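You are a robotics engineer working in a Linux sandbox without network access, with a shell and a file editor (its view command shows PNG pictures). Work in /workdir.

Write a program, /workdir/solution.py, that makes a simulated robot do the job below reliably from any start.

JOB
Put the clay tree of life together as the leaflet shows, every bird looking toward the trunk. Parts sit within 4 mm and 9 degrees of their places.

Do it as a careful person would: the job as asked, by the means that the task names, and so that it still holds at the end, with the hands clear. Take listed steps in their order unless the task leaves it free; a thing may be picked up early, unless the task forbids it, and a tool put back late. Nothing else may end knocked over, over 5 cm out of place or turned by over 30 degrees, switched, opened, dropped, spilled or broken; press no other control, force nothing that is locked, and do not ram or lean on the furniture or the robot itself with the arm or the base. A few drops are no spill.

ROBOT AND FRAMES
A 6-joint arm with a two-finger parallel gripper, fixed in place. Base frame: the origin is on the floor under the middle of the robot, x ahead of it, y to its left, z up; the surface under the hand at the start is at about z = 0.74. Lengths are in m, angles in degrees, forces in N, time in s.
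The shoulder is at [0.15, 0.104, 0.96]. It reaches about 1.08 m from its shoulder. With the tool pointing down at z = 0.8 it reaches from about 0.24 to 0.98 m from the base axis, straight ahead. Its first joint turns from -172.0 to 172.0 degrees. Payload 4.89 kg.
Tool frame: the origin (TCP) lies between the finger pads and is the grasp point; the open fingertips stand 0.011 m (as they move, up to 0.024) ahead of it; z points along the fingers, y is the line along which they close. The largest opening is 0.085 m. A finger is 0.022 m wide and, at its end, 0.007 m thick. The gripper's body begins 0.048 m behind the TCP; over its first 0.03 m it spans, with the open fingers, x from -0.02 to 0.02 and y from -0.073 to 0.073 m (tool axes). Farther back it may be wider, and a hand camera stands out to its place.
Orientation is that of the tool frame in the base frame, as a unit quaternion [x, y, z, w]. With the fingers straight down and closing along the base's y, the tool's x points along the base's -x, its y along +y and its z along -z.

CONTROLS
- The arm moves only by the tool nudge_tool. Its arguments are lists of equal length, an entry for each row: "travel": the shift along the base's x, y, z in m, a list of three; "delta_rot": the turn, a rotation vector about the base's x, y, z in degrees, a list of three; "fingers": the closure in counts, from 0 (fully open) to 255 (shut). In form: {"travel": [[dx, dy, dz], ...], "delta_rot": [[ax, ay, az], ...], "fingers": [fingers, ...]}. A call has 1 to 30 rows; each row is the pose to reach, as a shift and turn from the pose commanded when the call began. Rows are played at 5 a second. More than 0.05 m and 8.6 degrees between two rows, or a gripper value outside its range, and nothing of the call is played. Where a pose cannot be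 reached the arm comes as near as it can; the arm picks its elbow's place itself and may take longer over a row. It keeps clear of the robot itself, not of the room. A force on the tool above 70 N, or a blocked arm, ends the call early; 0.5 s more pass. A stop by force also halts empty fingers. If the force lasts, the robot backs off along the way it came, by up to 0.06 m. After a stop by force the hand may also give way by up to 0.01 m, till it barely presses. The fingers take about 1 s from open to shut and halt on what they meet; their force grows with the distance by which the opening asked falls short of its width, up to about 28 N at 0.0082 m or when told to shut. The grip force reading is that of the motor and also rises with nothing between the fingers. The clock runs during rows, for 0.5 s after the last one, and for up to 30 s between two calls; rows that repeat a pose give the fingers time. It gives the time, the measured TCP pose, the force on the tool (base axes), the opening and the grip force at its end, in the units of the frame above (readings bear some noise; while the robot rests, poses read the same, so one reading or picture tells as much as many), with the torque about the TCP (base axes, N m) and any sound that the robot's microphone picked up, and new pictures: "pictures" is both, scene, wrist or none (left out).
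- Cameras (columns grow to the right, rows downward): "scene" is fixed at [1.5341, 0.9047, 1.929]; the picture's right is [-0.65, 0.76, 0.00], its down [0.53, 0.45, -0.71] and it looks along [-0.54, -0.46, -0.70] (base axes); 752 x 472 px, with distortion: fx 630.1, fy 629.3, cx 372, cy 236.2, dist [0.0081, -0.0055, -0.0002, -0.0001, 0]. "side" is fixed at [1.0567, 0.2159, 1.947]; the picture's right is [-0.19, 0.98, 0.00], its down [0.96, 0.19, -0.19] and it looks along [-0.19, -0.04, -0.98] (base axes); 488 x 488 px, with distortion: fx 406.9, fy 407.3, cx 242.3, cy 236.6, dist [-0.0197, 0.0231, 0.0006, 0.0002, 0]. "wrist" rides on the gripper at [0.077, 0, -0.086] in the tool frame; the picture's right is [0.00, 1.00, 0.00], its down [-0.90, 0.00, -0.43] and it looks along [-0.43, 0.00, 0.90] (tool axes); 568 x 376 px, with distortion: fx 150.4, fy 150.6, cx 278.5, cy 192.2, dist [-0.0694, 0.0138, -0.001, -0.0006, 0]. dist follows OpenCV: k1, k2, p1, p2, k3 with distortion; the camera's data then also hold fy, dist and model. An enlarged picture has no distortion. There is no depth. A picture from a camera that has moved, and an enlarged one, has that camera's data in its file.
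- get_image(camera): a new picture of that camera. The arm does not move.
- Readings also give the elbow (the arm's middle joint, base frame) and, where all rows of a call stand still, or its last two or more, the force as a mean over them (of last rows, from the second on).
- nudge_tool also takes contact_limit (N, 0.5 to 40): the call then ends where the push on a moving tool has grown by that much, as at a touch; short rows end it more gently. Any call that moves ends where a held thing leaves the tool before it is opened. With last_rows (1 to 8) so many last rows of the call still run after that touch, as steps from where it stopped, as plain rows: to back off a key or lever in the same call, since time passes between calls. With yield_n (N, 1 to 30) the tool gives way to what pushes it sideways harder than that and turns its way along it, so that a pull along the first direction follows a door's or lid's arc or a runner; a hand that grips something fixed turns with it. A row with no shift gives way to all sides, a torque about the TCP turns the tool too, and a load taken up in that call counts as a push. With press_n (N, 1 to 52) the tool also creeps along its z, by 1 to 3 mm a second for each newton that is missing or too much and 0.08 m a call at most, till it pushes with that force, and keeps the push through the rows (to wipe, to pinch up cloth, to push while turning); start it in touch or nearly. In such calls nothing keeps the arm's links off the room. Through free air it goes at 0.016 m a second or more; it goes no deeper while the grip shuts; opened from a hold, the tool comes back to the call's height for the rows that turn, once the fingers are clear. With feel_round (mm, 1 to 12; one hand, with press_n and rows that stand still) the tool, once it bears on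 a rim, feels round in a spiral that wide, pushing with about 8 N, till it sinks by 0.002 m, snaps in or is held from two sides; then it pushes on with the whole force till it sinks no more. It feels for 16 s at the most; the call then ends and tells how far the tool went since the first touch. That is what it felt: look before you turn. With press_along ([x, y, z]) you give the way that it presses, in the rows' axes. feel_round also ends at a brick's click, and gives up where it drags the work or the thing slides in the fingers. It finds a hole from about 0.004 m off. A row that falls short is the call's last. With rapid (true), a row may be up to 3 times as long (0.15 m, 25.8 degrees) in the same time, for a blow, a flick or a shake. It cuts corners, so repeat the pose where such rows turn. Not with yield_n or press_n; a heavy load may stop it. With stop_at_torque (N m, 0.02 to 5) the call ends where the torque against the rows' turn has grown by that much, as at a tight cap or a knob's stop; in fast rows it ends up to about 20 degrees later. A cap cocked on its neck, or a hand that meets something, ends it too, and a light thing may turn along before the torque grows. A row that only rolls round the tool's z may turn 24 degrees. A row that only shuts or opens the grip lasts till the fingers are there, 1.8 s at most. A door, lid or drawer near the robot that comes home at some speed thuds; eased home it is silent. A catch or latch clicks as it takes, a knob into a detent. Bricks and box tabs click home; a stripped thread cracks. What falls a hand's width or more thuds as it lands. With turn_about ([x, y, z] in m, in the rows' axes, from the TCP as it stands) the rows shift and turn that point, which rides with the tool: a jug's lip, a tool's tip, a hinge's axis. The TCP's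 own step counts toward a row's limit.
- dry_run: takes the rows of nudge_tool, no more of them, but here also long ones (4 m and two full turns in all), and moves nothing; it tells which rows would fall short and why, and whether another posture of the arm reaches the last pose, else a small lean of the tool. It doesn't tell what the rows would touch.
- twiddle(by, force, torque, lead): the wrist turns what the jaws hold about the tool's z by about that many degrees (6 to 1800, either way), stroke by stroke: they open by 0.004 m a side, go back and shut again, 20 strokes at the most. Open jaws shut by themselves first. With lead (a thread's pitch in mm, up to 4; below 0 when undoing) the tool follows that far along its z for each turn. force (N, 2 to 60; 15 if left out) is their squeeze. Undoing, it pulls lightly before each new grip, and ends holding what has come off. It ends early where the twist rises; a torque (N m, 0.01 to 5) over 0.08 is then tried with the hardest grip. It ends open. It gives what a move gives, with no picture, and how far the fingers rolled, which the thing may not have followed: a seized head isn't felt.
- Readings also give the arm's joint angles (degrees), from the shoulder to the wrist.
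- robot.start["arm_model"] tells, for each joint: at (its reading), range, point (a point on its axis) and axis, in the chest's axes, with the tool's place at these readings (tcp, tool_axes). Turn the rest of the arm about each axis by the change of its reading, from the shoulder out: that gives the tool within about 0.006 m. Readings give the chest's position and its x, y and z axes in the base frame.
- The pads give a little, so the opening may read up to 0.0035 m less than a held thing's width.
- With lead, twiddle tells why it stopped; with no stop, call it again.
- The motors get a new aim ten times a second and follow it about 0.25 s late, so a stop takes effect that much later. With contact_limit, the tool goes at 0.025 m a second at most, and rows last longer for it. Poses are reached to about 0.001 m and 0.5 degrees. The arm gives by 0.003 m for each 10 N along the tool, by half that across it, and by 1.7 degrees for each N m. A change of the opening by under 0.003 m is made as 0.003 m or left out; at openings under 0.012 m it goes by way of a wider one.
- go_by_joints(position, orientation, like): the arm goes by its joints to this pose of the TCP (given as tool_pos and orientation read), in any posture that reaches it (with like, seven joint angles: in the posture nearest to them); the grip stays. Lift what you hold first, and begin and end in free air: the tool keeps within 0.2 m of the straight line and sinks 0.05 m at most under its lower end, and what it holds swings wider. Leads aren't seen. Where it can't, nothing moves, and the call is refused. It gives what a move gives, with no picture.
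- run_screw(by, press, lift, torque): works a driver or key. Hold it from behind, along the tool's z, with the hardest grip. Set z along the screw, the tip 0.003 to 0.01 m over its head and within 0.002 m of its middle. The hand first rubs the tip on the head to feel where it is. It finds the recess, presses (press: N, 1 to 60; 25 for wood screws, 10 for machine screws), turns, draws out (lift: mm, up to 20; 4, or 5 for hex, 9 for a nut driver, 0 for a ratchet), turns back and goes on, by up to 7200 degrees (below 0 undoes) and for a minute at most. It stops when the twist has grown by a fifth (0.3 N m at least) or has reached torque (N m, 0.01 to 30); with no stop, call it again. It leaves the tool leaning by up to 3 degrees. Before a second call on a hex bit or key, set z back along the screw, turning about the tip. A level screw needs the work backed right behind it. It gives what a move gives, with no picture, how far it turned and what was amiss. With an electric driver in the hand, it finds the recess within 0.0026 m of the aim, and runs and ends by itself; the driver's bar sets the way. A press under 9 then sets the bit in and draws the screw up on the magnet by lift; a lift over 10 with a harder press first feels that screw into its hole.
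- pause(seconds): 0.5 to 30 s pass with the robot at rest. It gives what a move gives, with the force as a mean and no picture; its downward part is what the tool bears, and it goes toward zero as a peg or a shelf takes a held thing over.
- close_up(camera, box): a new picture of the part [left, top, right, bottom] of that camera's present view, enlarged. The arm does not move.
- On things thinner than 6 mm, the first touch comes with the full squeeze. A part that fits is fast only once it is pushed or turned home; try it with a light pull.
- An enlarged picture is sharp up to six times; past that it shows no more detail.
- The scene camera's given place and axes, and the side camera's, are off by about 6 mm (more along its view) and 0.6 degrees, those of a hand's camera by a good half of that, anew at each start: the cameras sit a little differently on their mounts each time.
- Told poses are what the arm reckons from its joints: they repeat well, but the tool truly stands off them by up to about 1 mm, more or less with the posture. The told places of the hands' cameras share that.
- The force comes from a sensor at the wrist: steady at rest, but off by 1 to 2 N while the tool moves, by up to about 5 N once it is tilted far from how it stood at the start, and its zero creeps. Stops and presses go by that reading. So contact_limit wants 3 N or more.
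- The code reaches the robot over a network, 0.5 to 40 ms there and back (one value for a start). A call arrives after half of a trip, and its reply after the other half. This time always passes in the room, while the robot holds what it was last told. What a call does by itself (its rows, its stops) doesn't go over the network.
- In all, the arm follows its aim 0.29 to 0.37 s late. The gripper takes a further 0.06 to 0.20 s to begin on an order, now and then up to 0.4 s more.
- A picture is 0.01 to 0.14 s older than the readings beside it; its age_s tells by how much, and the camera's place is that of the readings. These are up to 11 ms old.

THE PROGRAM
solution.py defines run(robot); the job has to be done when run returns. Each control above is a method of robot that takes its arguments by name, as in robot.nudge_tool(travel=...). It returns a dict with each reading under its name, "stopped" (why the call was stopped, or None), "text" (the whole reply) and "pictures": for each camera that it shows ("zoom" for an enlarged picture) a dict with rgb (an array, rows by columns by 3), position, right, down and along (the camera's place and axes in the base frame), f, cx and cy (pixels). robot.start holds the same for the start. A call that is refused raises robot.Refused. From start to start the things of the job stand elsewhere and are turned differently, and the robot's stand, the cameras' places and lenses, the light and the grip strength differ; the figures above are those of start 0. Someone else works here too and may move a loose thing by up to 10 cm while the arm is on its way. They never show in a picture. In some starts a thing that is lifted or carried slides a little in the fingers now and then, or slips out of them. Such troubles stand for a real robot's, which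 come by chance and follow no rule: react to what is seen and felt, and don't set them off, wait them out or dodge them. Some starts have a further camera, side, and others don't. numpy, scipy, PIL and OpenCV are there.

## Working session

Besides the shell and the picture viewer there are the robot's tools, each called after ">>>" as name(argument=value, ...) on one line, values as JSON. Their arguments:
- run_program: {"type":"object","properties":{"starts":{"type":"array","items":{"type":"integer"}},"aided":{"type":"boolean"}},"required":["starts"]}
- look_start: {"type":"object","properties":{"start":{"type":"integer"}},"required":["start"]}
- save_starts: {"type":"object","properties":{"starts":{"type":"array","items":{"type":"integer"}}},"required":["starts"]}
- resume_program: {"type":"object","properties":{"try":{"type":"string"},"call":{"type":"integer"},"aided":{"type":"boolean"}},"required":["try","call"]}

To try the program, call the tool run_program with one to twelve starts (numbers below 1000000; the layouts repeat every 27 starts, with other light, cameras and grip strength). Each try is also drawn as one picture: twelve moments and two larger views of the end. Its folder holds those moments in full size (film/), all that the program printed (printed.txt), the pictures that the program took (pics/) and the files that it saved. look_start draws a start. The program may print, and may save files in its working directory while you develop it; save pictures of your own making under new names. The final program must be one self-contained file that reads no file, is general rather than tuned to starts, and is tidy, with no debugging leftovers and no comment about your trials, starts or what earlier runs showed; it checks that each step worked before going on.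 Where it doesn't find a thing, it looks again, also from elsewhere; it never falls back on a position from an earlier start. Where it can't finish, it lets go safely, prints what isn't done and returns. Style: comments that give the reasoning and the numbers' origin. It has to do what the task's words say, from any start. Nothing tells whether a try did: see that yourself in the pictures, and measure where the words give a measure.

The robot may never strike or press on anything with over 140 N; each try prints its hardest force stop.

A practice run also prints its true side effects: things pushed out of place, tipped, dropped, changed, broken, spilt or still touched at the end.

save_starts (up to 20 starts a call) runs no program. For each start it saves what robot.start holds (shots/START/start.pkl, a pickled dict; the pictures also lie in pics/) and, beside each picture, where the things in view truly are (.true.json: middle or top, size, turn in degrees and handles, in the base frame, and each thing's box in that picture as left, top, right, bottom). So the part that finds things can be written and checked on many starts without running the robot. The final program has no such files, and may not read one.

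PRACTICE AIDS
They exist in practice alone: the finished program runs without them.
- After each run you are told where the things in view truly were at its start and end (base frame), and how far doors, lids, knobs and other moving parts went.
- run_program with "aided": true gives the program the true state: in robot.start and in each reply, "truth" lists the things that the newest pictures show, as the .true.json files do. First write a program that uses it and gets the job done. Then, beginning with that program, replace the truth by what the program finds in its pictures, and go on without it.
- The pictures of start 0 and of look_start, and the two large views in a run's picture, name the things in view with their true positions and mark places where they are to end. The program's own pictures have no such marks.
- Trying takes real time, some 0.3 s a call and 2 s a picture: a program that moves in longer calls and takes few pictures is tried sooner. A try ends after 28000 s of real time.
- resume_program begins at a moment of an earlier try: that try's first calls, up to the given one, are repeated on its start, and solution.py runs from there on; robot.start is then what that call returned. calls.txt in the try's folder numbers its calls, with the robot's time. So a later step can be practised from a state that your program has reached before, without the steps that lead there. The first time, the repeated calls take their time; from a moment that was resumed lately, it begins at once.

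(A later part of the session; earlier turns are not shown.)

```bash
cd /workdir/dev; cat p3_vision.py p4_body.py
```

```text
# ---------------------------------------------------------------------------
# Pictures
# ---------------------------------------------------------------------------

def likeness(hsv, colour):
    """How well pixels (hue, saturation, value) match a named colour, 0 to 1."""
    hue, spread, s_low, s_high, v_low, v_high = np.moveaxis(COLOUR_TABLE[colour], -1, 0)
    h, s, v = np.moveaxis(hsv, -1, 0)
    miss = ((np.maximum(abs(wrap(h - hue)) - spread, 0) / 4) ** 2
            + (np.maximum(np.maximum(s_low - s, s - s_high), 0) / 0.05) ** 2
            + (np.maximum(np.maximum(v_low - v, v - v_high), 0) / 0.1) ** 2)
    return np.exp(-miss / 2)


class View:
    """A picture without distortion, with the camera's pose (x right, y down, z along)."""

    def __init__(self, picture):
        self.rgb = picture['rgb']
        self.f, self.centre = picture['f'], np.array([picture['cx'], picture['cy']])
        if 'dist' in picture:
            lens = lambda fy: np.array([[self.f, 0, picture['cx']], [0, fy, picture['cy']], [0, 0, 1]])
            self.rgb = cv2.undistort(self.rgb, lens(picture['fy']), np.array(picture['dist']), None, lens(self.f))
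        axes = Rotation.from_matrix(np.c_[picture['right'], picture['down'], picture['along']]).as_matrix()
        self.told = pose(picture['position'], axes)
        self.camera = self.told
        self.size = np.array(self.rgb.shape[1::-1])
        self.grey = np.full(3, 160, np.float32)  # the board's colour in this picture
        self.hand = None  # the tool's pose, for a picture of the hand's camera
        self.screens = []  # (shape, pose) of the hand and its load, which hide things

    @property
    def eye(self):
        return self.camera[:3, 3]

    def project(self, points):
        local = apply(inverse(self.camera), points)
        return self.f * local[..., :2] / np.maximum(local[..., 2:], 1e-3) + self.centre

    def rays(self, pixels):
        flat = (np.reshape(pixels, (-1, 2)) - self.centre) / self.f
        return unit(np.c_[flat, np.ones(len(flat))]) @ self.camera[:3, :3].T

    def inside(self, pixels, border=0):
        return np.all((pixels >= border) & (pixels <= self.size - 1 - border), -1)

    def pixel_size(self, point):
        return apply(inverse(self.camera), point)[..., 2] / self.f

    def sample(self, pixels):
        """Colours at a 2D array of pixels, as multiples of the board's grey."""
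        colours = cv2.remap(self.rgb, pixels.astype(np.float32), None, cv2.INTER_LINEAR,
                            borderMode=cv2.BORDER_REPLICATE)
        return colours / self.grey

    def on_plane(self, pixels, height):
        """The points at a height that are seen at these pixels."""
        rays = self.rays(pixels)
        return self.eye + rays * ((height - self.eye[2]) / np.minimum(rays[:, 2:], -0.05))

    def silhouette(self, shape, place, border=0):
        """The pixels that a shape covers, grown by a border (pixels)."""
        mask = np.zeros(self.rgb.shape[:2], np.uint8)
        for points in shape.skins:
            points = apply(place, points)
            points = points[(points - self.eye) @ self.camera[:3, 2] > 10 * MM]
            if len(points) > 2:
                cv2.fillConvexPoly(mask, cv2.convexHull(np.int32(np.round(self.project(points)))), 1)
        return cv2.dilate(mask, np.ones((2 * int(border) + 1,) * 2, np.uint8)) > 0

    def covered(self, rays, depth, others):
        """Which rays meet one of the other (shape, pose) pairs before `depth`."""
        hidden = np.zeros(len(rays), bool)
        for shape, place in others:
            offset = apply(place, shape.centre) - self.eye
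            near = offset @ offset - (rays @ offset) ** 2 < shape.radius ** 2
            if near.any():
                hidden[near] |= shape.cast(place, self.eye, rays[near])[0] < depth[near]
        return hidden


def to_hsv(colours):
    return cv2.cvtColor(colours.astype(np.float32), cv2.COLOR_RGB2HSV)


def pixel_grid(low, high, step):
    return np.stack(np.meshgrid(np.arange(low[0], high[0], step), np.arange(low[1], high[1], step)), -1)


# ---------------------------------------------------------------------------
# Fitting a shape's pose to the edges in pictures
# ---------------------------------------------------------------------------

RING = np.array([(np.cos(a), np.sin(a)) for a in np.arange(12) * np.pi / 6 + 0.2])


def outline(view, shape, place, others, cells=90):
    """Where a view should show borders between colours: pixels, normals, the colours
    on the near and on the far side, and the points on the shape."""
    def cast(pixels):
        return shape.cast(place, view.eye, view.rays(pixels))

    box = view.project(apply(place, shape.points[::5]))
    low, high = np.maximum(box.min(0) - 8, 2), np.minimum(box.max(0) + 8, view.size - 2)
    if np.any(high - low < 8):
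        return None
    step = max(np.sqrt(np.prod(high - low)) / cells, 1.0)
    grid = pixel_grid(low, high, step)
    colour = cast(grid)[1].reshape(grid.shape[:2])
    across, down = colour[:, :-1] != colour[:, 1:], colour[:-1] != colour[1:]
    a, b = np.r_[grid[:, :-1][across], grid[:-1][down]], np.r_[grid[:, 1:][across], grid[1:][down]]
    first = np.r_[colour[:, :-1][across], colour[:-1][down]]
    if len(a) < 8:
        return None
    some = np.unique(np.linspace(0, len(a) - 1, 600).astype(int))
    a, b, first = a[some], b[some], first[some]
    for _ in range(4):
        middle = (a + b) / 2
        same = (cast(middle)[1] == first)[:, None]
        a, b = np.where(same, middle, a), np.where(same, b, middle)
    (depth_a, colour_a), (depth_b, colour_b) = cast(a), cast(b)
    a_near = depth_a < depth_b
    near, far = np.where(a_near, colour_a, colour_b), np.where(a_near, colour_b, colour_a)
    pixels, depth = (a + b) / 2, np.minimum(depth_a, depth_b)
    # A ring of rays gives the border's normal and weeds out corners and slivers.
    around = cast(pixels[:, None] + RING * np.clip(step, 1.5, 2.5))[1].reshape(len(pixels), -1)
    is_near, is_far = around == near[:, None], around == far[:, None]
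    normals = (is_far * 1.0 - is_near) @ RING
    keep = (np.linalg.norm(normals, axis=1) > 6.8) & ((is_near | is_far).all(1))
    normals = unit(normals)
    for side in (-3, 3):
        keep &= ~view.covered(view.rays(pixels + side * normals), depth + MM, others)
    if keep.sum() < 8:
        return None
    points = view.eye + view.rays(pixels) * depth[:, None]
    return pixels[keep], normals[keep], near[keep], far[keep], points[keep]


def find_edges(view, pixels, normals, near, far, span):
    """Along each normal, the offset (pixels) and quality of the step from the near
    colour to the far one. A colour of -1 stands for any background."""
    step = max(0.5, span / 16)
    side = max(int(round(2.0 / step)), 1)
    along = np.arange(-span - 2 * side * step, span + 2.01 * side * step, step)
    line = pixels[:, None] + normals[:, None] * along[:, None]
    tangent = normals[:, None, ::-1] * (1, -1)
    colours = sum(view.sample(line + k * tangent) for k in (-1, 0, 1)) / 3
    hsv = to_hsv(colours)
    like_near = likeness(hsv, near[:, None])
    tinted = COLOUR_TABLE[near, 1] < 180
    like_far = np.where(far[:, None] >= 0, likeness(hsv, far[:, None]), 1 - 0.7 * like_near * tinted[:, None])
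    # Changes of tint count double: shadows change only the brightness.
    colours = 2 * colours - colours.mean(2, keepdims=True)
    colours = cv2.GaussianBlur(colours, (0, 1), 0.7 / step)
    slope = np.linalg.norm(np.gradient(colours, step, axis=1), axis=2)
    fits = (0.08 + np.roll(like_near, side, 1)) * (0.08 + np.roll(like_far, -side, 1))
    peak = (slope >= np.roll(slope, 1, 1)) & (slope > np.roll(slope, -1, 1)) & (abs(along) <= span)
    quality = peak * fits * slope / (slope + 0.05) * (slope > 0.015) * view.inside(line, 1)
    best = np.clip(np.argmax(quality / (1 + (along / span) ** 2), 1), 1, len(along) - 2)
    rows = np.arange(len(best))
    before, at, after = (slope[rows, best + k] for k in (-1, 0, 1))
    fine = np.clip((after - before) / np.maximum(2 * (2 * at - before - after), 1e-9), -0.5, 0.5)
    return along[best] + fine * step, quality[rows, best]


class Edges:
    """Edges found in one view. Each spans a plane with the eye, in which its point of the
    shape has to lie: so the pose follows from distances between points and planes."""

    def __init__(self, view, shape, place, others, span):
        self.view, self.count = view, 0
        found = outline(view, shape, place, others)
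        if found is None:
            return
        pixels, normals, near, far, points = found
        self.pixel = np.maximum(view.pixel_size(points), 1e-5)
        span = float(np.clip(span / np.median(self.pixel), 2.5, 40))
        offset, self.quality = find_edges(view, pixels, normals, near, far, span)
        seen = pixels + normals * offset[:, None]
        self.planes = unit(np.cross(view.rays(seen), view.rays(seen + normals[:, ::-1] * (1, -1))))
        self.local = apply(inverse(place), points)
        self.span, self.count = span * self.pixel, len(pixels)

    def misses(self, place):
        points = apply(place, self.local)
        return points, ((points - self.view.eye) * self.planes).sum(1)

    def weights(self, miss, tight):
        """Tukey weights. An edge is good to half a pixel or 0.15 mm, and as errors run
        along whole borders a view counts as no more than 40 separate edges."""
        noise = np.maximum(0.5 * self.pixel, 0.15 * MM)
        cut = np.maximum(self.span * tight, 3 * noise)
        robust = np.maximum(1 - (miss / cut) ** 2, 0) ** 2
        return robust * np.minimum(self.quality / 0.5, 1) / noise ** 2 * min(1, 40 / self.count)

    def agreeing(self, place):
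        close = abs(self.misses(place)[1]) < np.maximum(1.2 * self.pixel, 0.4 * MM)
        return np.sum(close & (self.quality > 0.12))


def moved(place, step):
    """A pose after a shift (m) and a turn about its own origin (radians), in base axes."""
    return pose(place[:3, 3] + step[:3], rotation(np.degrees(step[3:])) @ place[:3, :3])


def difference(a, b):
    return np.r_[a[:3, 3] - b[:3, 3], np.radians(rotation_vector(a[:3, :3] @ b[:3, :3].T))]


def trust(shift, tilt, axes=np.eye(3)):
    """The information matrix of a belief good to `shift` (mm) along, and `tilt` (degrees)
    about, the given axes."""
    frame = np.kron(np.eye(2), axes[:3, :3])
    spread = np.r_[np.ones(3) * shift * MM, np.radians(np.ones(3) * tilt)]
    return frame @ np.diag(spread ** -2) @ frame.T


class Fit:
    def __init__(self, place, info, agreement, count):
        self.place, self.info, self.agreement, self.count = place, info, agreement, count


def fit(shape, place, views, others=(), spans=(4, 2, 1), prior=None, info=None):
    """Refines a pose, searching ever closer (spans, mm) round the outline. `prior` and
    `info` hold what is known beforehand. `agreement` is the share of edges that match."""
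    prior = place if prior is None else prior
    info = trust(20, 15) if info is None else info
    found, total = [], info
    for span in spans:
        found = [Edges(v, shape, place, list(others) + v.screens, span * MM) for v in views]
        found = [e for e in found if e.count]
        for tight in (1.5, 1.0, 0.6, 0.4, 0.3):
            total, pull = info.copy(), info @ difference(prior, place)
            for edges in found:
                points, miss = edges.misses(place)
                rows = np.c_[edges.planes, np.cross(points - place[:3, 3], edges.planes)]
                weighted = rows.T * edges.weights(miss, tight)
                total += weighted @ rows
                pull -= weighted @ miss
            place = moved(place, np.linalg.solve(total, pull))
    count = sum(e.count for e in found)
    return Fit(place, total, sum(e.agreeing(place) for e in found) / max(count, 1), count)


def calibrate(shape, place, views, correction):
    """Fits one thing and the error of the hand camera's mount to many views of that thing.
    The mount is told to about 4 mm (more along the view) and 0.4 degrees: that is the prior."""
    for span in (6, 4, 2, 1):
        for view in views:
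            view.camera = view.told @ correction
        found = [Edges(v, shape, place, v.screens, span * MM) for v in views]
        found = [e for e in found if e.count]
        seen = [e.planes @ e.view.camera[:3, :3] for e in found]
        for tight in (1.5, 1.0, 0.6, 0.4, 0.3):
            total = np.zeros((12, 12))
            total[:6, :6], total[6:, 6:] = trust(50, (0.1, 0.1, 20)), trust((4, 4, 10), 0.4)
            error = np.r_[0, 0, 0, np.radians(swing(place[:3, 2], Z)), difference(np.eye(4), correction)]
            pull = total @ error
            for edges, planes in zip(found, seen):
                view = edges.view
                view.camera = view.told @ correction
                edges.planes = planes @ view.camera[:3, :3].T
                points, miss = edges.misses(place)
                rows = np.c_[edges.planes, np.cross(points - place[:3, 3], edges.planes), -planes,
                             -np.cross(points - view.eye, edges.planes) @ view.camera[:3, :3]]
                weighted = rows.T * edges.weights(miss, tight)
                total += weighted @ rows
                pull -= weighted @ miss
            step = np.linalg.solve(total, pull)
            place, correction = moved(place, step[:6]), correction @ moved(np.eye(4), step[6:])
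    for view in views:
        view.camera = view.told @ correction
    return place, correction


# ---------------------------------------------------------------------------
# The robot's own body
# ---------------------------------------------------------------------------

DOWN = np.diag([-1.0, 1, -1])  # fingers down, the camera on the robot's side
PAD_WIDTH, PAD_LENGTH = 22 * MM, 37.5 * MM
# Widths (mm) that the fingers reach at some closures (counts).
CLOSURES, WIDTHS = (255, 215, 170, 130, 100, 0), (0, 13.1, 28.5, 41.7, 52.0, 85.1)


def knuckle(opening):
    """Where (y, z in mm) a finger hangs on its 57.5 mm link, which swings as the hand shuts."""
    y = opening / MM / 2 + 7.5
    return np.array([y, np.sqrt(57.5 ** 2 - (y - 13.2) ** 2) - 77.5])


def tip_length(opening):
    """How far the fingertips stand ahead of the TCP."""
    return (knuckle(opening)[1] + 44.5) * MM


def bar(start, end, width, thickness):
    """A link of the hand between two (y, z) points."""
    start, end = np.r_[0, start], np.r_[0, end]
    along = unit(end - start)
    axes = np.c_[X * width, np.cross(along, X) * thickness, end - start + along * thickness * 0.8] / 2
    return [(BLOCK, 'black', (start + end) / 2, axes, (0, 0))]


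@functools.lru_cache(None)
def hand_shape(millimetres):
    """The gripper at an opening, in the tool frame. The two pads come first."""
    joint = knuckle(millimetres * MM)
    swung = np.arctan2(37, 44) - np.arctan2(joint[0] - 13.2, joint[1] + 77.5)
    pivot = np.array([30.6, -83.5])
    crank = pivot + 31.8 * np.array([np.cos(swung - 0.13), np.sin(swung - 0.13)])
    heel = joint + (18, -6.5)
    links = [(joint + (-4, 9.6), joint + (-4, 41.7), 22, 7), (joint + (2.5, 2), joint + (2.5, 35), 14, 7.5),
             (joint, heel, 28, 13), (heel, joint + (3, 13), 14, 9), ((13.2, -77.5), joint, 35, 13),
             (crank, heel, 28, 14), (pivot, crank, 27, 14), ((33, -84), (9, -56), 30, 18)]
    solids = [solid for start, end, width, thickness in links for side in ((1, 1), (-1, 1))
              for solid in bar(np.multiply(start, side), np.multiply(end, side), width, thickness)]
    solids += block('black', (-24, -40, -100), (24, 40, -78)) + block('black', (-38, -38, -150), (38, 38, -99))
    # A box on one side of the body; on the other the camera and its bracket.
    solids += block('black', (-54, -17, -127), (-31, 17, -85))
    solids += [(BLOCK, 'black', np.array([82.0, 0, -102]), rotation(Y * -25.5) * 12.5, (0, 0))]
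    solids += [(BLOCK, 'black', np.array([54.0, 0, -116]), rotation(Y * -23) * (20, 8, 6), (0, 0))]
    return Shape(solids)


class Posture:
    """The arm's joint angles and links for a tool pose, with the elbow up. The lengths are
    those of the arm model: 0.425 and 0.392 m for the long links, then 0.134 m sideways,
    0.1 m on, and 0.242 m along the tool."""

    # Each link's radius (mm) at shares of its length: thin tubes between thick joint housings.
    PROFILES = [((0, 0.15, 0.3, 0.62, 0.87), (82, 80, 56, 56, 82)), ((0,), (60,)),
                ((0.16, 0.33, 0.76, 1), (58, 38, 38, 62)), ((0, 0.5, 0.75), (64, 58, 43)), ((0,), (43,)), ((0,), (42,))]

    def __init__(self, tool, shoulder):
        z = tool[:3, 2]
        wrist = tool[:3, 3] - 0.242 * z - shoulder
        pan = np.arctan2(wrist[1], wrist[0]) - np.arcsin(0.134 / max(np.hypot(*wrist[:2]), 0.135))
        ahead, side = np.array([np.cos(pan), np.sin(pan), 0]), np.array([-np.sin(pan), np.cos(pan), 0])
        pitch = np.arctan2(z @ ahead, -z[2])
        on, across = ahead * np.cos(pitch) + Z * np.sin(pitch), np.arcsin(np.clip(z @ side, -1, 1))
        end = wrist - 0.134 * side - 0.1 * on
        bend = np.arccos(np.clip((end @ end - 0.425 ** 2 - 0.392 ** 2) / (2 * 0.425 * 0.392), -1, 1))
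        lift = np.arctan2(end @ ahead, end[2]) - np.arctan2(0.392 * np.sin(bend), 0.425 + 0.392 * np.cos(bend))
        roll = np.arctan2(tool[:3, 1] @ on, -tool[:3, 0] @ on)
        self.angles = np.degrees([pan, lift, bend, pitch, across, roll])
        # This keeps it off the joints' stops, the stretched elbow and the wrist's singular line.
        self.valid = np.all(abs(self.angles - (0, 10, 82, 0, 0, 0)) < (160, 85, 63, 80, 66, 169))
        elbow = 0.425 * (ahead * np.sin(lift) + Z * np.cos(lift))
        self.links = shoulder + np.array([
            (0.138 * side, elbow + 0.138 * side), (elbow, elbow + 0.1 * side),
            (elbow + 0.007 * side, end + 0.007 * side), (end - 0.005 * side, end + 0.134 * side),
            (wrist - 0.125 * on, wrist), (wrist - 0.025 * z, wrist + 0.09 * z)])


def tool_at(angles, shoulder):
    """The tool pose for a Posture's angles."""
    pan, lift, bend, pitch, across, roll = angles
    wrist = turn(Z, pan) @ turn(Y, lift) @ pose((0, 0.134, 0.425)) @ turn(Y, bend) @ pose((0, 0, 0.392))
    wrist = wrist @ turn(Y, -lift - bend - pitch) @ pose((0.1, 0, 0)) @ turn(X, across)
    return shifted(wrist @ pose((0, 0, -0.242), DOWN) @ turn(Z, roll), shoulder)
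```

```bash
cd /workdir/dev; cat p5_scene.py
```

```text
# ---------------------------------------------------------------------------
# What is on the table, and finding it in pictures
# ---------------------------------------------------------------------------

class Thing:
    def __init__(self, kind, place):
        self.kind, self.shape, self.place = kind, kind.shape, place
        self.slot = None  # where it sits on the tree, once it does
        self.doubtful = False  # whether it needs a closer look before it is taken
        self.views = []  # such closer looks
        self.shifts = 0  # how often it has been moved about on the board

    @property
    def centre(self):
        return apply(self.place, self.shape.centre)

    @property
    def tilt(self):
        return angle(self.place[:3, 2], Z)

    @property
    def stands(self):
        return self.tilt < 2 + 2 * self.kind.lean


def upright(place):
    """The pose with its z axis swung to the vertical."""
    return pose(place[:3, 3], rotation(swing(place[:3, 2], Z)) @ place[:3, :3])


def highest(results):
    """The best of some (merit, pose) pairs."""
    return max(results, key=lambda result: result[0], default=(0, None))


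class Clues:
    """How much each pixel of a view speaks for (up to 1) or against (-0.5) each colour.
    A colour that the board or the table has too counts for little."""

    def __init__(self, view, screens):
        self.view = view
        hsv = to_hsv(view.rgb / view.grey)
        self.like = np.array([likeness(hsv, colour) for colour in range(len(COLOURS))])
        ground = self.like[[COLOUR_NAMES.index('board'), COLOUR_NAMES.index('wood')]].max(0)
        self.votes = self.like * (1.5 - 0.7 * ground) - 0.5
        self.open = np.ones(ground.shape, bool)
        for shape, place in screens + view.screens:
            self.open &= ~view.silhouette(shape, place, 2)
        self.open[[0, -1]] = self.open[:, [0, -1]] = False

    def claim(self, shape, place):
        """Takes the pixels that a known thing explains out of the search."""
        own = self.like[np.unique(shape.colour[:-1])].max(0) > 0.2
        own = np.uint8(self.view.silhouette(shape, place, 2) & own)
        self.open &= cv2.dilate(own, np.ones((3, 3), np.uint8)) == 0  # with its blurred border

    def spots(self, colour, size, height):
        """(strength, pixel) of the blobs of a colour that are about `size` in radius."""
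        view = self.view
        sigma = size / view.pixel_size(view.on_plane(view.size / 2, height)[0])
        shrink = max(sigma / 4, 1)
        paint = np.float32(np.maximum(self.votes[colour], 0) * self.open)
        paint = cv2.resize(paint, None, fx=1 / shrink, fy=1 / shrink, interpolation=cv2.INTER_AREA)
        blob = cv2.GaussianBlur(paint, (0, 0), sigma / shrink) - cv2.GaussianBlur(paint, (0, 0), 2.5 * sigma / shrink)
        rows, columns = np.nonzero((blob == cv2.dilate(blob, np.ones((9, 9), np.uint8))) & (blob > 0.03))
        return [(blob[r, c], (np.array([c, r]) + 0.5) * shrink) for r, c in zip(rows, columns)]

    def tally(self, shape, place, shifts):
        """For each shift of the shape: the mean vote for its colours, and the share of it in sight."""
        view, centre = self.view, apply(place, shape.centre)
        if not view.inside(view.project(centre), -0.7 * shape.radius / view.pixel_size(centre)):
            return np.zeros((2, len(shifts)))
        box = view.project(apply(place, shape.points[::9]))
        low, high = box.min(0), box.max(0) + 1
        pixels = pixel_grid(low, high, np.sqrt(np.prod(high - low)) / 22).reshape(-1, 2)
        colour = shape.cast(place, view.eye, view.rays(pixels))[1]
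        at = pixels[colour >= 0] + (view.project(centre + shifts) - view.project(centre))[:, None]
        x, y = np.moveaxis(np.clip(np.round(at), 0, view.size - 1).astype(int), -1, 0)
        seen = self.open[y, x]
        return np.array([(self.votes[colour[colour >= 0], y, x] * seen).sum(1), seen.sum(1)]) / max(x.shape[1], 1)


def colour_match(shape, place, clues, reach=0.0):
    """The best mean vote within `reach` of a pose, and the pose that gets it."""
    steps = np.linspace(-reach, reach, 13 if reach else 1)
    shifts = np.array([(x, y, 0) for x in steps for y in steps])
    votes, seen = sum(c.tally(shape, place, shifts) for c in clues)
    score = votes / np.maximum(seen, 0.8)
    return score.max(), shifted(place, shifts[score.argmax()])


@functools.lru_cache(None)
def attitudes(kind, standing):
    """The ways in which a part may stand or lie, in steps of about 10 mm at its rim."""
    step = min(20, np.degrees(10 * MM / kind.shape.radius))
    if standing:
        return [turn(Z, spin) for spin in np.arange(0, kind.symmetry or step, step)]
    points = kind.shape.points - kind.shape.points.mean(0)
    rests = [turn(X, 180)] if kind.name == 'cup' else []
    for spin in np.arange(0, kind.symmetry or 1, 180 if 'bough' in kind.name else 45):
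        # On its side it comes to rest where its middle is lowest.
        leans = [turn(X, lean) @ turn(Z, spin) for lean in range(70, 112, 3)]
        rests.append(max(leans, key=lambda lean: apply(lean, points)[:, 2].min()))
    return [turn(Z, yaw) @ rest for rest in rests for yaw in np.arange(0, 360, step)]


class Scene:
    def __init__(self, board):
        self.board, self.leaflet, self.things = board, None, []
        self.held = None  # the thing in the fingers, which is not among the things meanwhile
        self.phantoms = []  # chance matches that a closer look did not bear out
        self.caution = 0.0  # further room for the arm's links, once one of them has touched something
        self.least_merit = 0.7  # what a match needs to count as a part; see `judge`

    @property
    def level(self):
        return self.board[2, 3]

    @property
    def foot(self):
        return next((thing for thing in self.things if thing.kind.name == 'foot'), None)

    def over_board(self, points, inset=0.0):
        return np.all(abs(apply(inverse(self.board), points)[..., :2]) < BOARD_HALF - inset, -1)

    def on_table(self, point):
        """Whether a point is over the table round the board, and not behind the leaflet."""
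        (x, y, _), (along, behind, _) = (apply(inverse(place), point) for place in (self.board, self.leaflet))
        return abs(x) < 0.7 and -0.2 < y < 0.4 and not (abs(along) < 0.23 and behind > 0.01)

    def ground(self, points, inset=0.0):
        return self.level - BOARD_THICKNESS * ~self.over_board(points, inset)

    def rested(self, shape, place):
        """The pose raised or lowered until the shape touches the board or the table."""
        points = apply(place, shape.points)
        return shifted(place, -Z * (points[:, 2] - self.ground(points, 2 * MM)).min())

    def screens(self):
        return [] if self.leaflet is None else [(LEAFLET, self.leaflet)]

    def shapes(self, *skip):
        """(shape, pose) of everything that stands on the board or the table."""
        return ([(t.shape, t.place) for t in self.things if t not in skip] + self.screens()
                + [(shape, self.board @ place) for shape, place in FITTINGS])

    def later(self, gone, new=()):
        """A scene as it would be without some things and with others."""
        scene = copy.copy(self)
        scene.things = [thing for thing in self.things if thing not in gone] + list(new)
        return scene

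    def loose(self, kind=None):
        return [t for t in self.things if t.slot is None and t.kind.holds and kind in (None, t.kind)]

    def neighbours(self, things):
        """The other loose things within the hand's span of these, the nearest first."""
        def distance(other):
            points = apply(other.place, other.shape.points[::9])
            return min(np.linalg.norm(points - thing.centre, axis=1).min() for thing in things)

        return sorted((t for t in self.loose() if t not in things and distance(t) < 0.075), key=distance)

    def settle(self, kind, place, views, others, spans, standing):
        """Fits a part that rests on the ground, which fixes its distance from the camera."""
        info = trust((20, 20, 0.3), (kind.lean, kind.lean, 20)) if standing else trust((20, 20, 1.5), 15)
        for span in spans:
            prior = self.rested(kind.shape, upright(place) if standing else place)
            start = pose(prior[:3, 3], place[:3, :3]) if standing else place
            found = fit(kind.shape, start, views, others, (span,), prior, info)
            place = found.place
        return found

    def judge(self, kind, place, clues, others, spans, standing):
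        """(merit, pose) after a fit. The merit adds up matching edges and colours: a true
        part gets about 0.8 to 1.4, a chance match under 0.7."""
        shape, found = kind.shape, self.settle(kind, place, [c.view for c in clues], others, spans, standing)
        centre = apply(found.place, shape.centre)
        for thing in self.things:  # two things cannot fill the same space
            if np.linalg.norm(apply(thing.place, thing.shape.points) - centre, axis=1).min() < 5 * MM:
                return 0, None
        edges = found.agreement * min(1, found.count / 120)
        return edges + colour_match(shape, found.place, clues)[0] / 2, found.place

    def identify(self, kind, guesses, clues, standing):
        """The best (merit, pose) near the guessed poses. Colours narrow them down for the fit."""
        shape, others = kind.shape, self.shapes()
        ranked = [colour_match(shape, guess, clues, max(12 * MM, kind.spot)) for guess in guesses]
        ranked.sort(key=lambda r: -r[0])
        spans = (shape.radius / MM / 25 + 2, 3, 2)
        least = 0 if kind.name == 'foot' else 0.12  # clay is so like wood that its votes are weak
        best = highest(self.judge(kind, place, clues, others, spans, standing)
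                       for score, place in ranked[:3 if standing else 6] if score > max(least, ranked[0][0] - 0.15))
        if standing and 0.3 < best[0] < 1 and kind.name != 'foot':  # perhaps it leans on something
            leaning = self.judge(kind, best[1], clues, others, (8, 6, 4, 3, 2), False)
            best = leaning if leaning[0] > best[0] + 0.15 else best
        return best

    def guesses(self, kind, colour, view, pixel, standing):
        """Poses in which a part shows the middle of its patch of this colour at the pixel."""
        shape = kind.shape
        patch = np.vstack([points for points, c in zip(shape.skins, shape.colour) if c == colour]).mean(0)
        for attitude in attitudes(kind, standing):
            offset, lowest = apply(attitude, patch), apply(attitude, shape.points[::3])[:, 2].min()
            for level in (self.level, self.level - BOARD_THICKNESS):
                place = shifted(attitude, view.on_plane(pixel, level - lowest + offset[2])[0] - offset)
                centre = apply(place, shape.centre)
                if level in (self.ground(centre, 15 * MM), self.ground(centre, -10 * MM)):
                    yield place

    def seeds(self, kind, clues, near):
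        """The strongest spots of a part's key colours that lie on the table, no two together."""
        height = self.level + kind.shape.centre[2] * 0.7
        spots = [(strength, colour, c.view, pixel) for c in clues for colour in kind.keys
                 for strength, pixel in c.spots(colour, kind.spot, height)]
        seeds, taken = [], []
        for _, colour, view, pixel in sorted(spots, key=lambda s: -s[0]):
            point = view.on_plane(pixel, height)[0]
            if not (self.over_board(point) if kind.name == 'foot' else self.on_table(point)):
                continue
            if near is not None and np.linalg.norm((point - near)[:2]) > kind.shape.radius + 25 * MM:
                continue
            if all(np.linalg.norm(point - other) > 2 * kind.spot + 4 * MM for other in taken):
                seeds.append((colour, view, pixel))
                taken.append(point)
        return seeds[:3 + 3 * len(kind.keys)]

    def find_one(self, kind, clues, near=None):
        """The best (merit, pose) of a kind among the unclaimed pixels. Most parts stand,
        so other attitudes are tried only if no spot is a good standing one."""
        seeds, best = self.seeds(kind, clues, near), (0, None)
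        for standing in (True, False)[:1 if kind.name == 'foot' else 2]:
            for seed in seeds[:None if standing else 5]:
                found = self.identify(kind, list(self.guesses(kind, *seed, standing)), clues, standing)
                best = highest([best, found])
                if best[0] > 1.15:
                    break
            if best[0] > 1 and Thing(kind, best[1]).stands:
                break
        return best

    def clues(self, views):
        """Clues in which the known things have claimed their pixels."""
        clues = [Clues(view, self.screens()) for view in views]
        for thing, c in itertools.product(self.things + self.phantoms, clues):
            c.claim(thing.shape, thing.place)
        return clues

    def missing(self):
        known = [thing.kind for thing in self.things + [self.held] if thing]
        return [kind for kind in KINDS.values() for _ in range(kind.count - known.count(kind))]

    def search(self, views, kinds):
        """Adds a part of each of these kinds, if one can be seen in the views."""
        clues = self.clues(views)
        for kind in kinds:
            merit, place = self.find_one(kind, clues)
            if merit > self.least_merit:
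                thing = Thing(kind, place)
                # One view cannot tell the attitude of a part that lies, nor its level at the board's edge.
                thing.doubtful = merit < 0.8 or not thing.stands or not self.over_board(place[:3, 3], 8 * MM)
                self.things.append(thing)
                for c in clues:
                    c.claim(kind.shape, place)

    def has_vanished(self, thing, views):
        """Whether a thing's place is in sight, and shows neither its edges nor its colours."""
        clues = [Clues(view, self.screens()) for view in views]
        for c, other in itertools.product(clues, self.things):
            if other is not thing and other.slot and not thing.slot:
                c.open &= ~c.view.silhouette(other.shape, other.place)
        seen = sum(c.tally(thing.shape, thing.place, np.zeros((1, 3)))[1, 0] for c in clues)
        edges = fit(thing.shape, thing.place, views, self.shapes(thing), (2,), info=trust(1, 2)).agreement
        merit = edges + colour_match(thing.shape, thing.place, clues, 1.5 * MM)[0] / 2
        return seen > 0.5 and merit < (0.35 if thing.slot else 0.45)

    def has_stranger(self, view, point):
        """Whether something coloured is on the board near a point where nothing should be."""
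        hsv = to_hsv(view.rgb / view.grey)
        odd = (hsv[..., 1] > 0.3) & (hsv[..., 2] > 0.2) & view.silhouette(HAND_ROOM, pose(point))
        odd &= view.silhouette(BOARD, self.board) & ~view.silhouette(BOARD_RIM, self.board)
        pixel = view.pixel_size(point)
        for shape, place in self.shapes() + view.screens:
            odd &= ~view.silhouette(shape, place, 5 * MM / pixel + 2)
        odd = cv2.morphologyEx(np.uint8(odd), cv2.MORPH_OPEN, np.ones((3, 3), np.uint8))
        return odd.sum() * (pixel / MM) ** 2 > 80  # mm^2; the least part shows about 150


def find_board(views, level, shoulder):
    """(merit, rough pose) of the board: the rectangle in the arm's reach that is grey inside and has
    wood around it, on a map of the table's plane with 6 mm cells. A perfect match would get 2."""
    cell, half = 6 * MM, 230
    grid = pixel_grid((-half, -half), (half + 1, half + 1), 1) * cell
    points = np.dstack([grid + shoulder[:2], np.full(grid.shape[:2], level)])
    grey, wood, weight = np.zeros((3,) + grid.shape[:2], np.float32)
    for view in views:
        pixels = view.project(points)
        colours = view.sample(pixels)
        hue, _, value = np.moveaxis(to_hsv(colours), -1, 0)
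        warmth = 1 - colours[..., 2] / np.maximum(value, 0.01)  # under any cast the board has little of it
        seen, pale = view.inside(pixels, 2) & (value > 0.35), np.clip((0.24 - warmth) / 0.06, -1, 1)
        grey += seen * pale
        wood += seen * np.where(abs(hue - 30) < 16, -pale, -np.maximum(pale, 0))
        weight += seen
    maps, size = np.dstack([grey, wood]) / np.maximum(weight, 1)[..., None], np.int32(np.round(2 * BOARD_HALF / cell))
    in_reach = abs(np.linalg.norm(grid, axis=2) - 0.65) < 0.3

    def best_at(yaw):
        matrix = cv2.getRotationMatrix2D((half, half), float(yaw), 1)
        turned = cv2.warpAffine(maps, matrix, in_reach.shape)
        inner, outer = (cv2.boxFilter(turned, -1, tuple(size + extra), normalize=False) for extra in (0, 8))
        score = in_reach * (inner[..., 0] / size.prod() + (outer - inner)[..., 1] / ((size + 8).prod() - size.prod()))
        row, column = np.unravel_index(score.argmax(), score.shape)
        middle = (cv2.invertAffineTransform(matrix) @ (column, row, 1) - half) * cell + shoulder[:2]
        return score.max(), pose((*middle, level)) @ turn(Z, yaw)

    merit, board = highest(best_at(yaw) for yaw in np.arange(0, 180, 1.5))
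    return merit, board @ turn(Z, 180 * (board[:2, 1] @ (board[:3, 3] - shoulder)[:2] > 0))  # y toward the robot


def board_grey(views, board):
    return np.median(np.vstack([view.rgb[view.silhouette(BOARD, board)] for view in views]), 0).astype(np.float32)


def find_leaflet(views, board):
    """The best fit of the leaflet along the board's near edge."""
    info = trust((50, 20, 0.3), (0.05, 0.05, 3), board)
    fits = [fit(LEAFLET, board @ pose((x, 0.197, -0.009)), views, (), (25, 12, 5), info=info)
            for x in np.arange(-0.2, 0.21, 0.04)]
    return max(fits, key=lambda found: found.agreement)


def tenon_direction(foot, views):
    """The foot's leaves repeat every 30 degrees. Of these six ways, the tenon lies in the
    one whose edges and creases show the strongest shading."""
    probe = Shape(tenon('clay', 0, 43, 18, 12, 16) + block('wood', (-8, -5, 58), (8, 5, 59.05)))

    def shading(place):
        steps = []
        for view in views:
            found = outline(view, probe, place, view.screens)
            if found is not None:
                pixels, normals = found[:2]
                near, far = view.sample(np.array([pixels - 2 * normals, pixels + 2 * normals]))
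                steps.append(np.minimum(abs(near - far).sum(1), 0.4).mean())
        return sum(steps)

    return max((foot @ turn(Z, spin) for spin in range(0, 180, 30)), key=shading)
```

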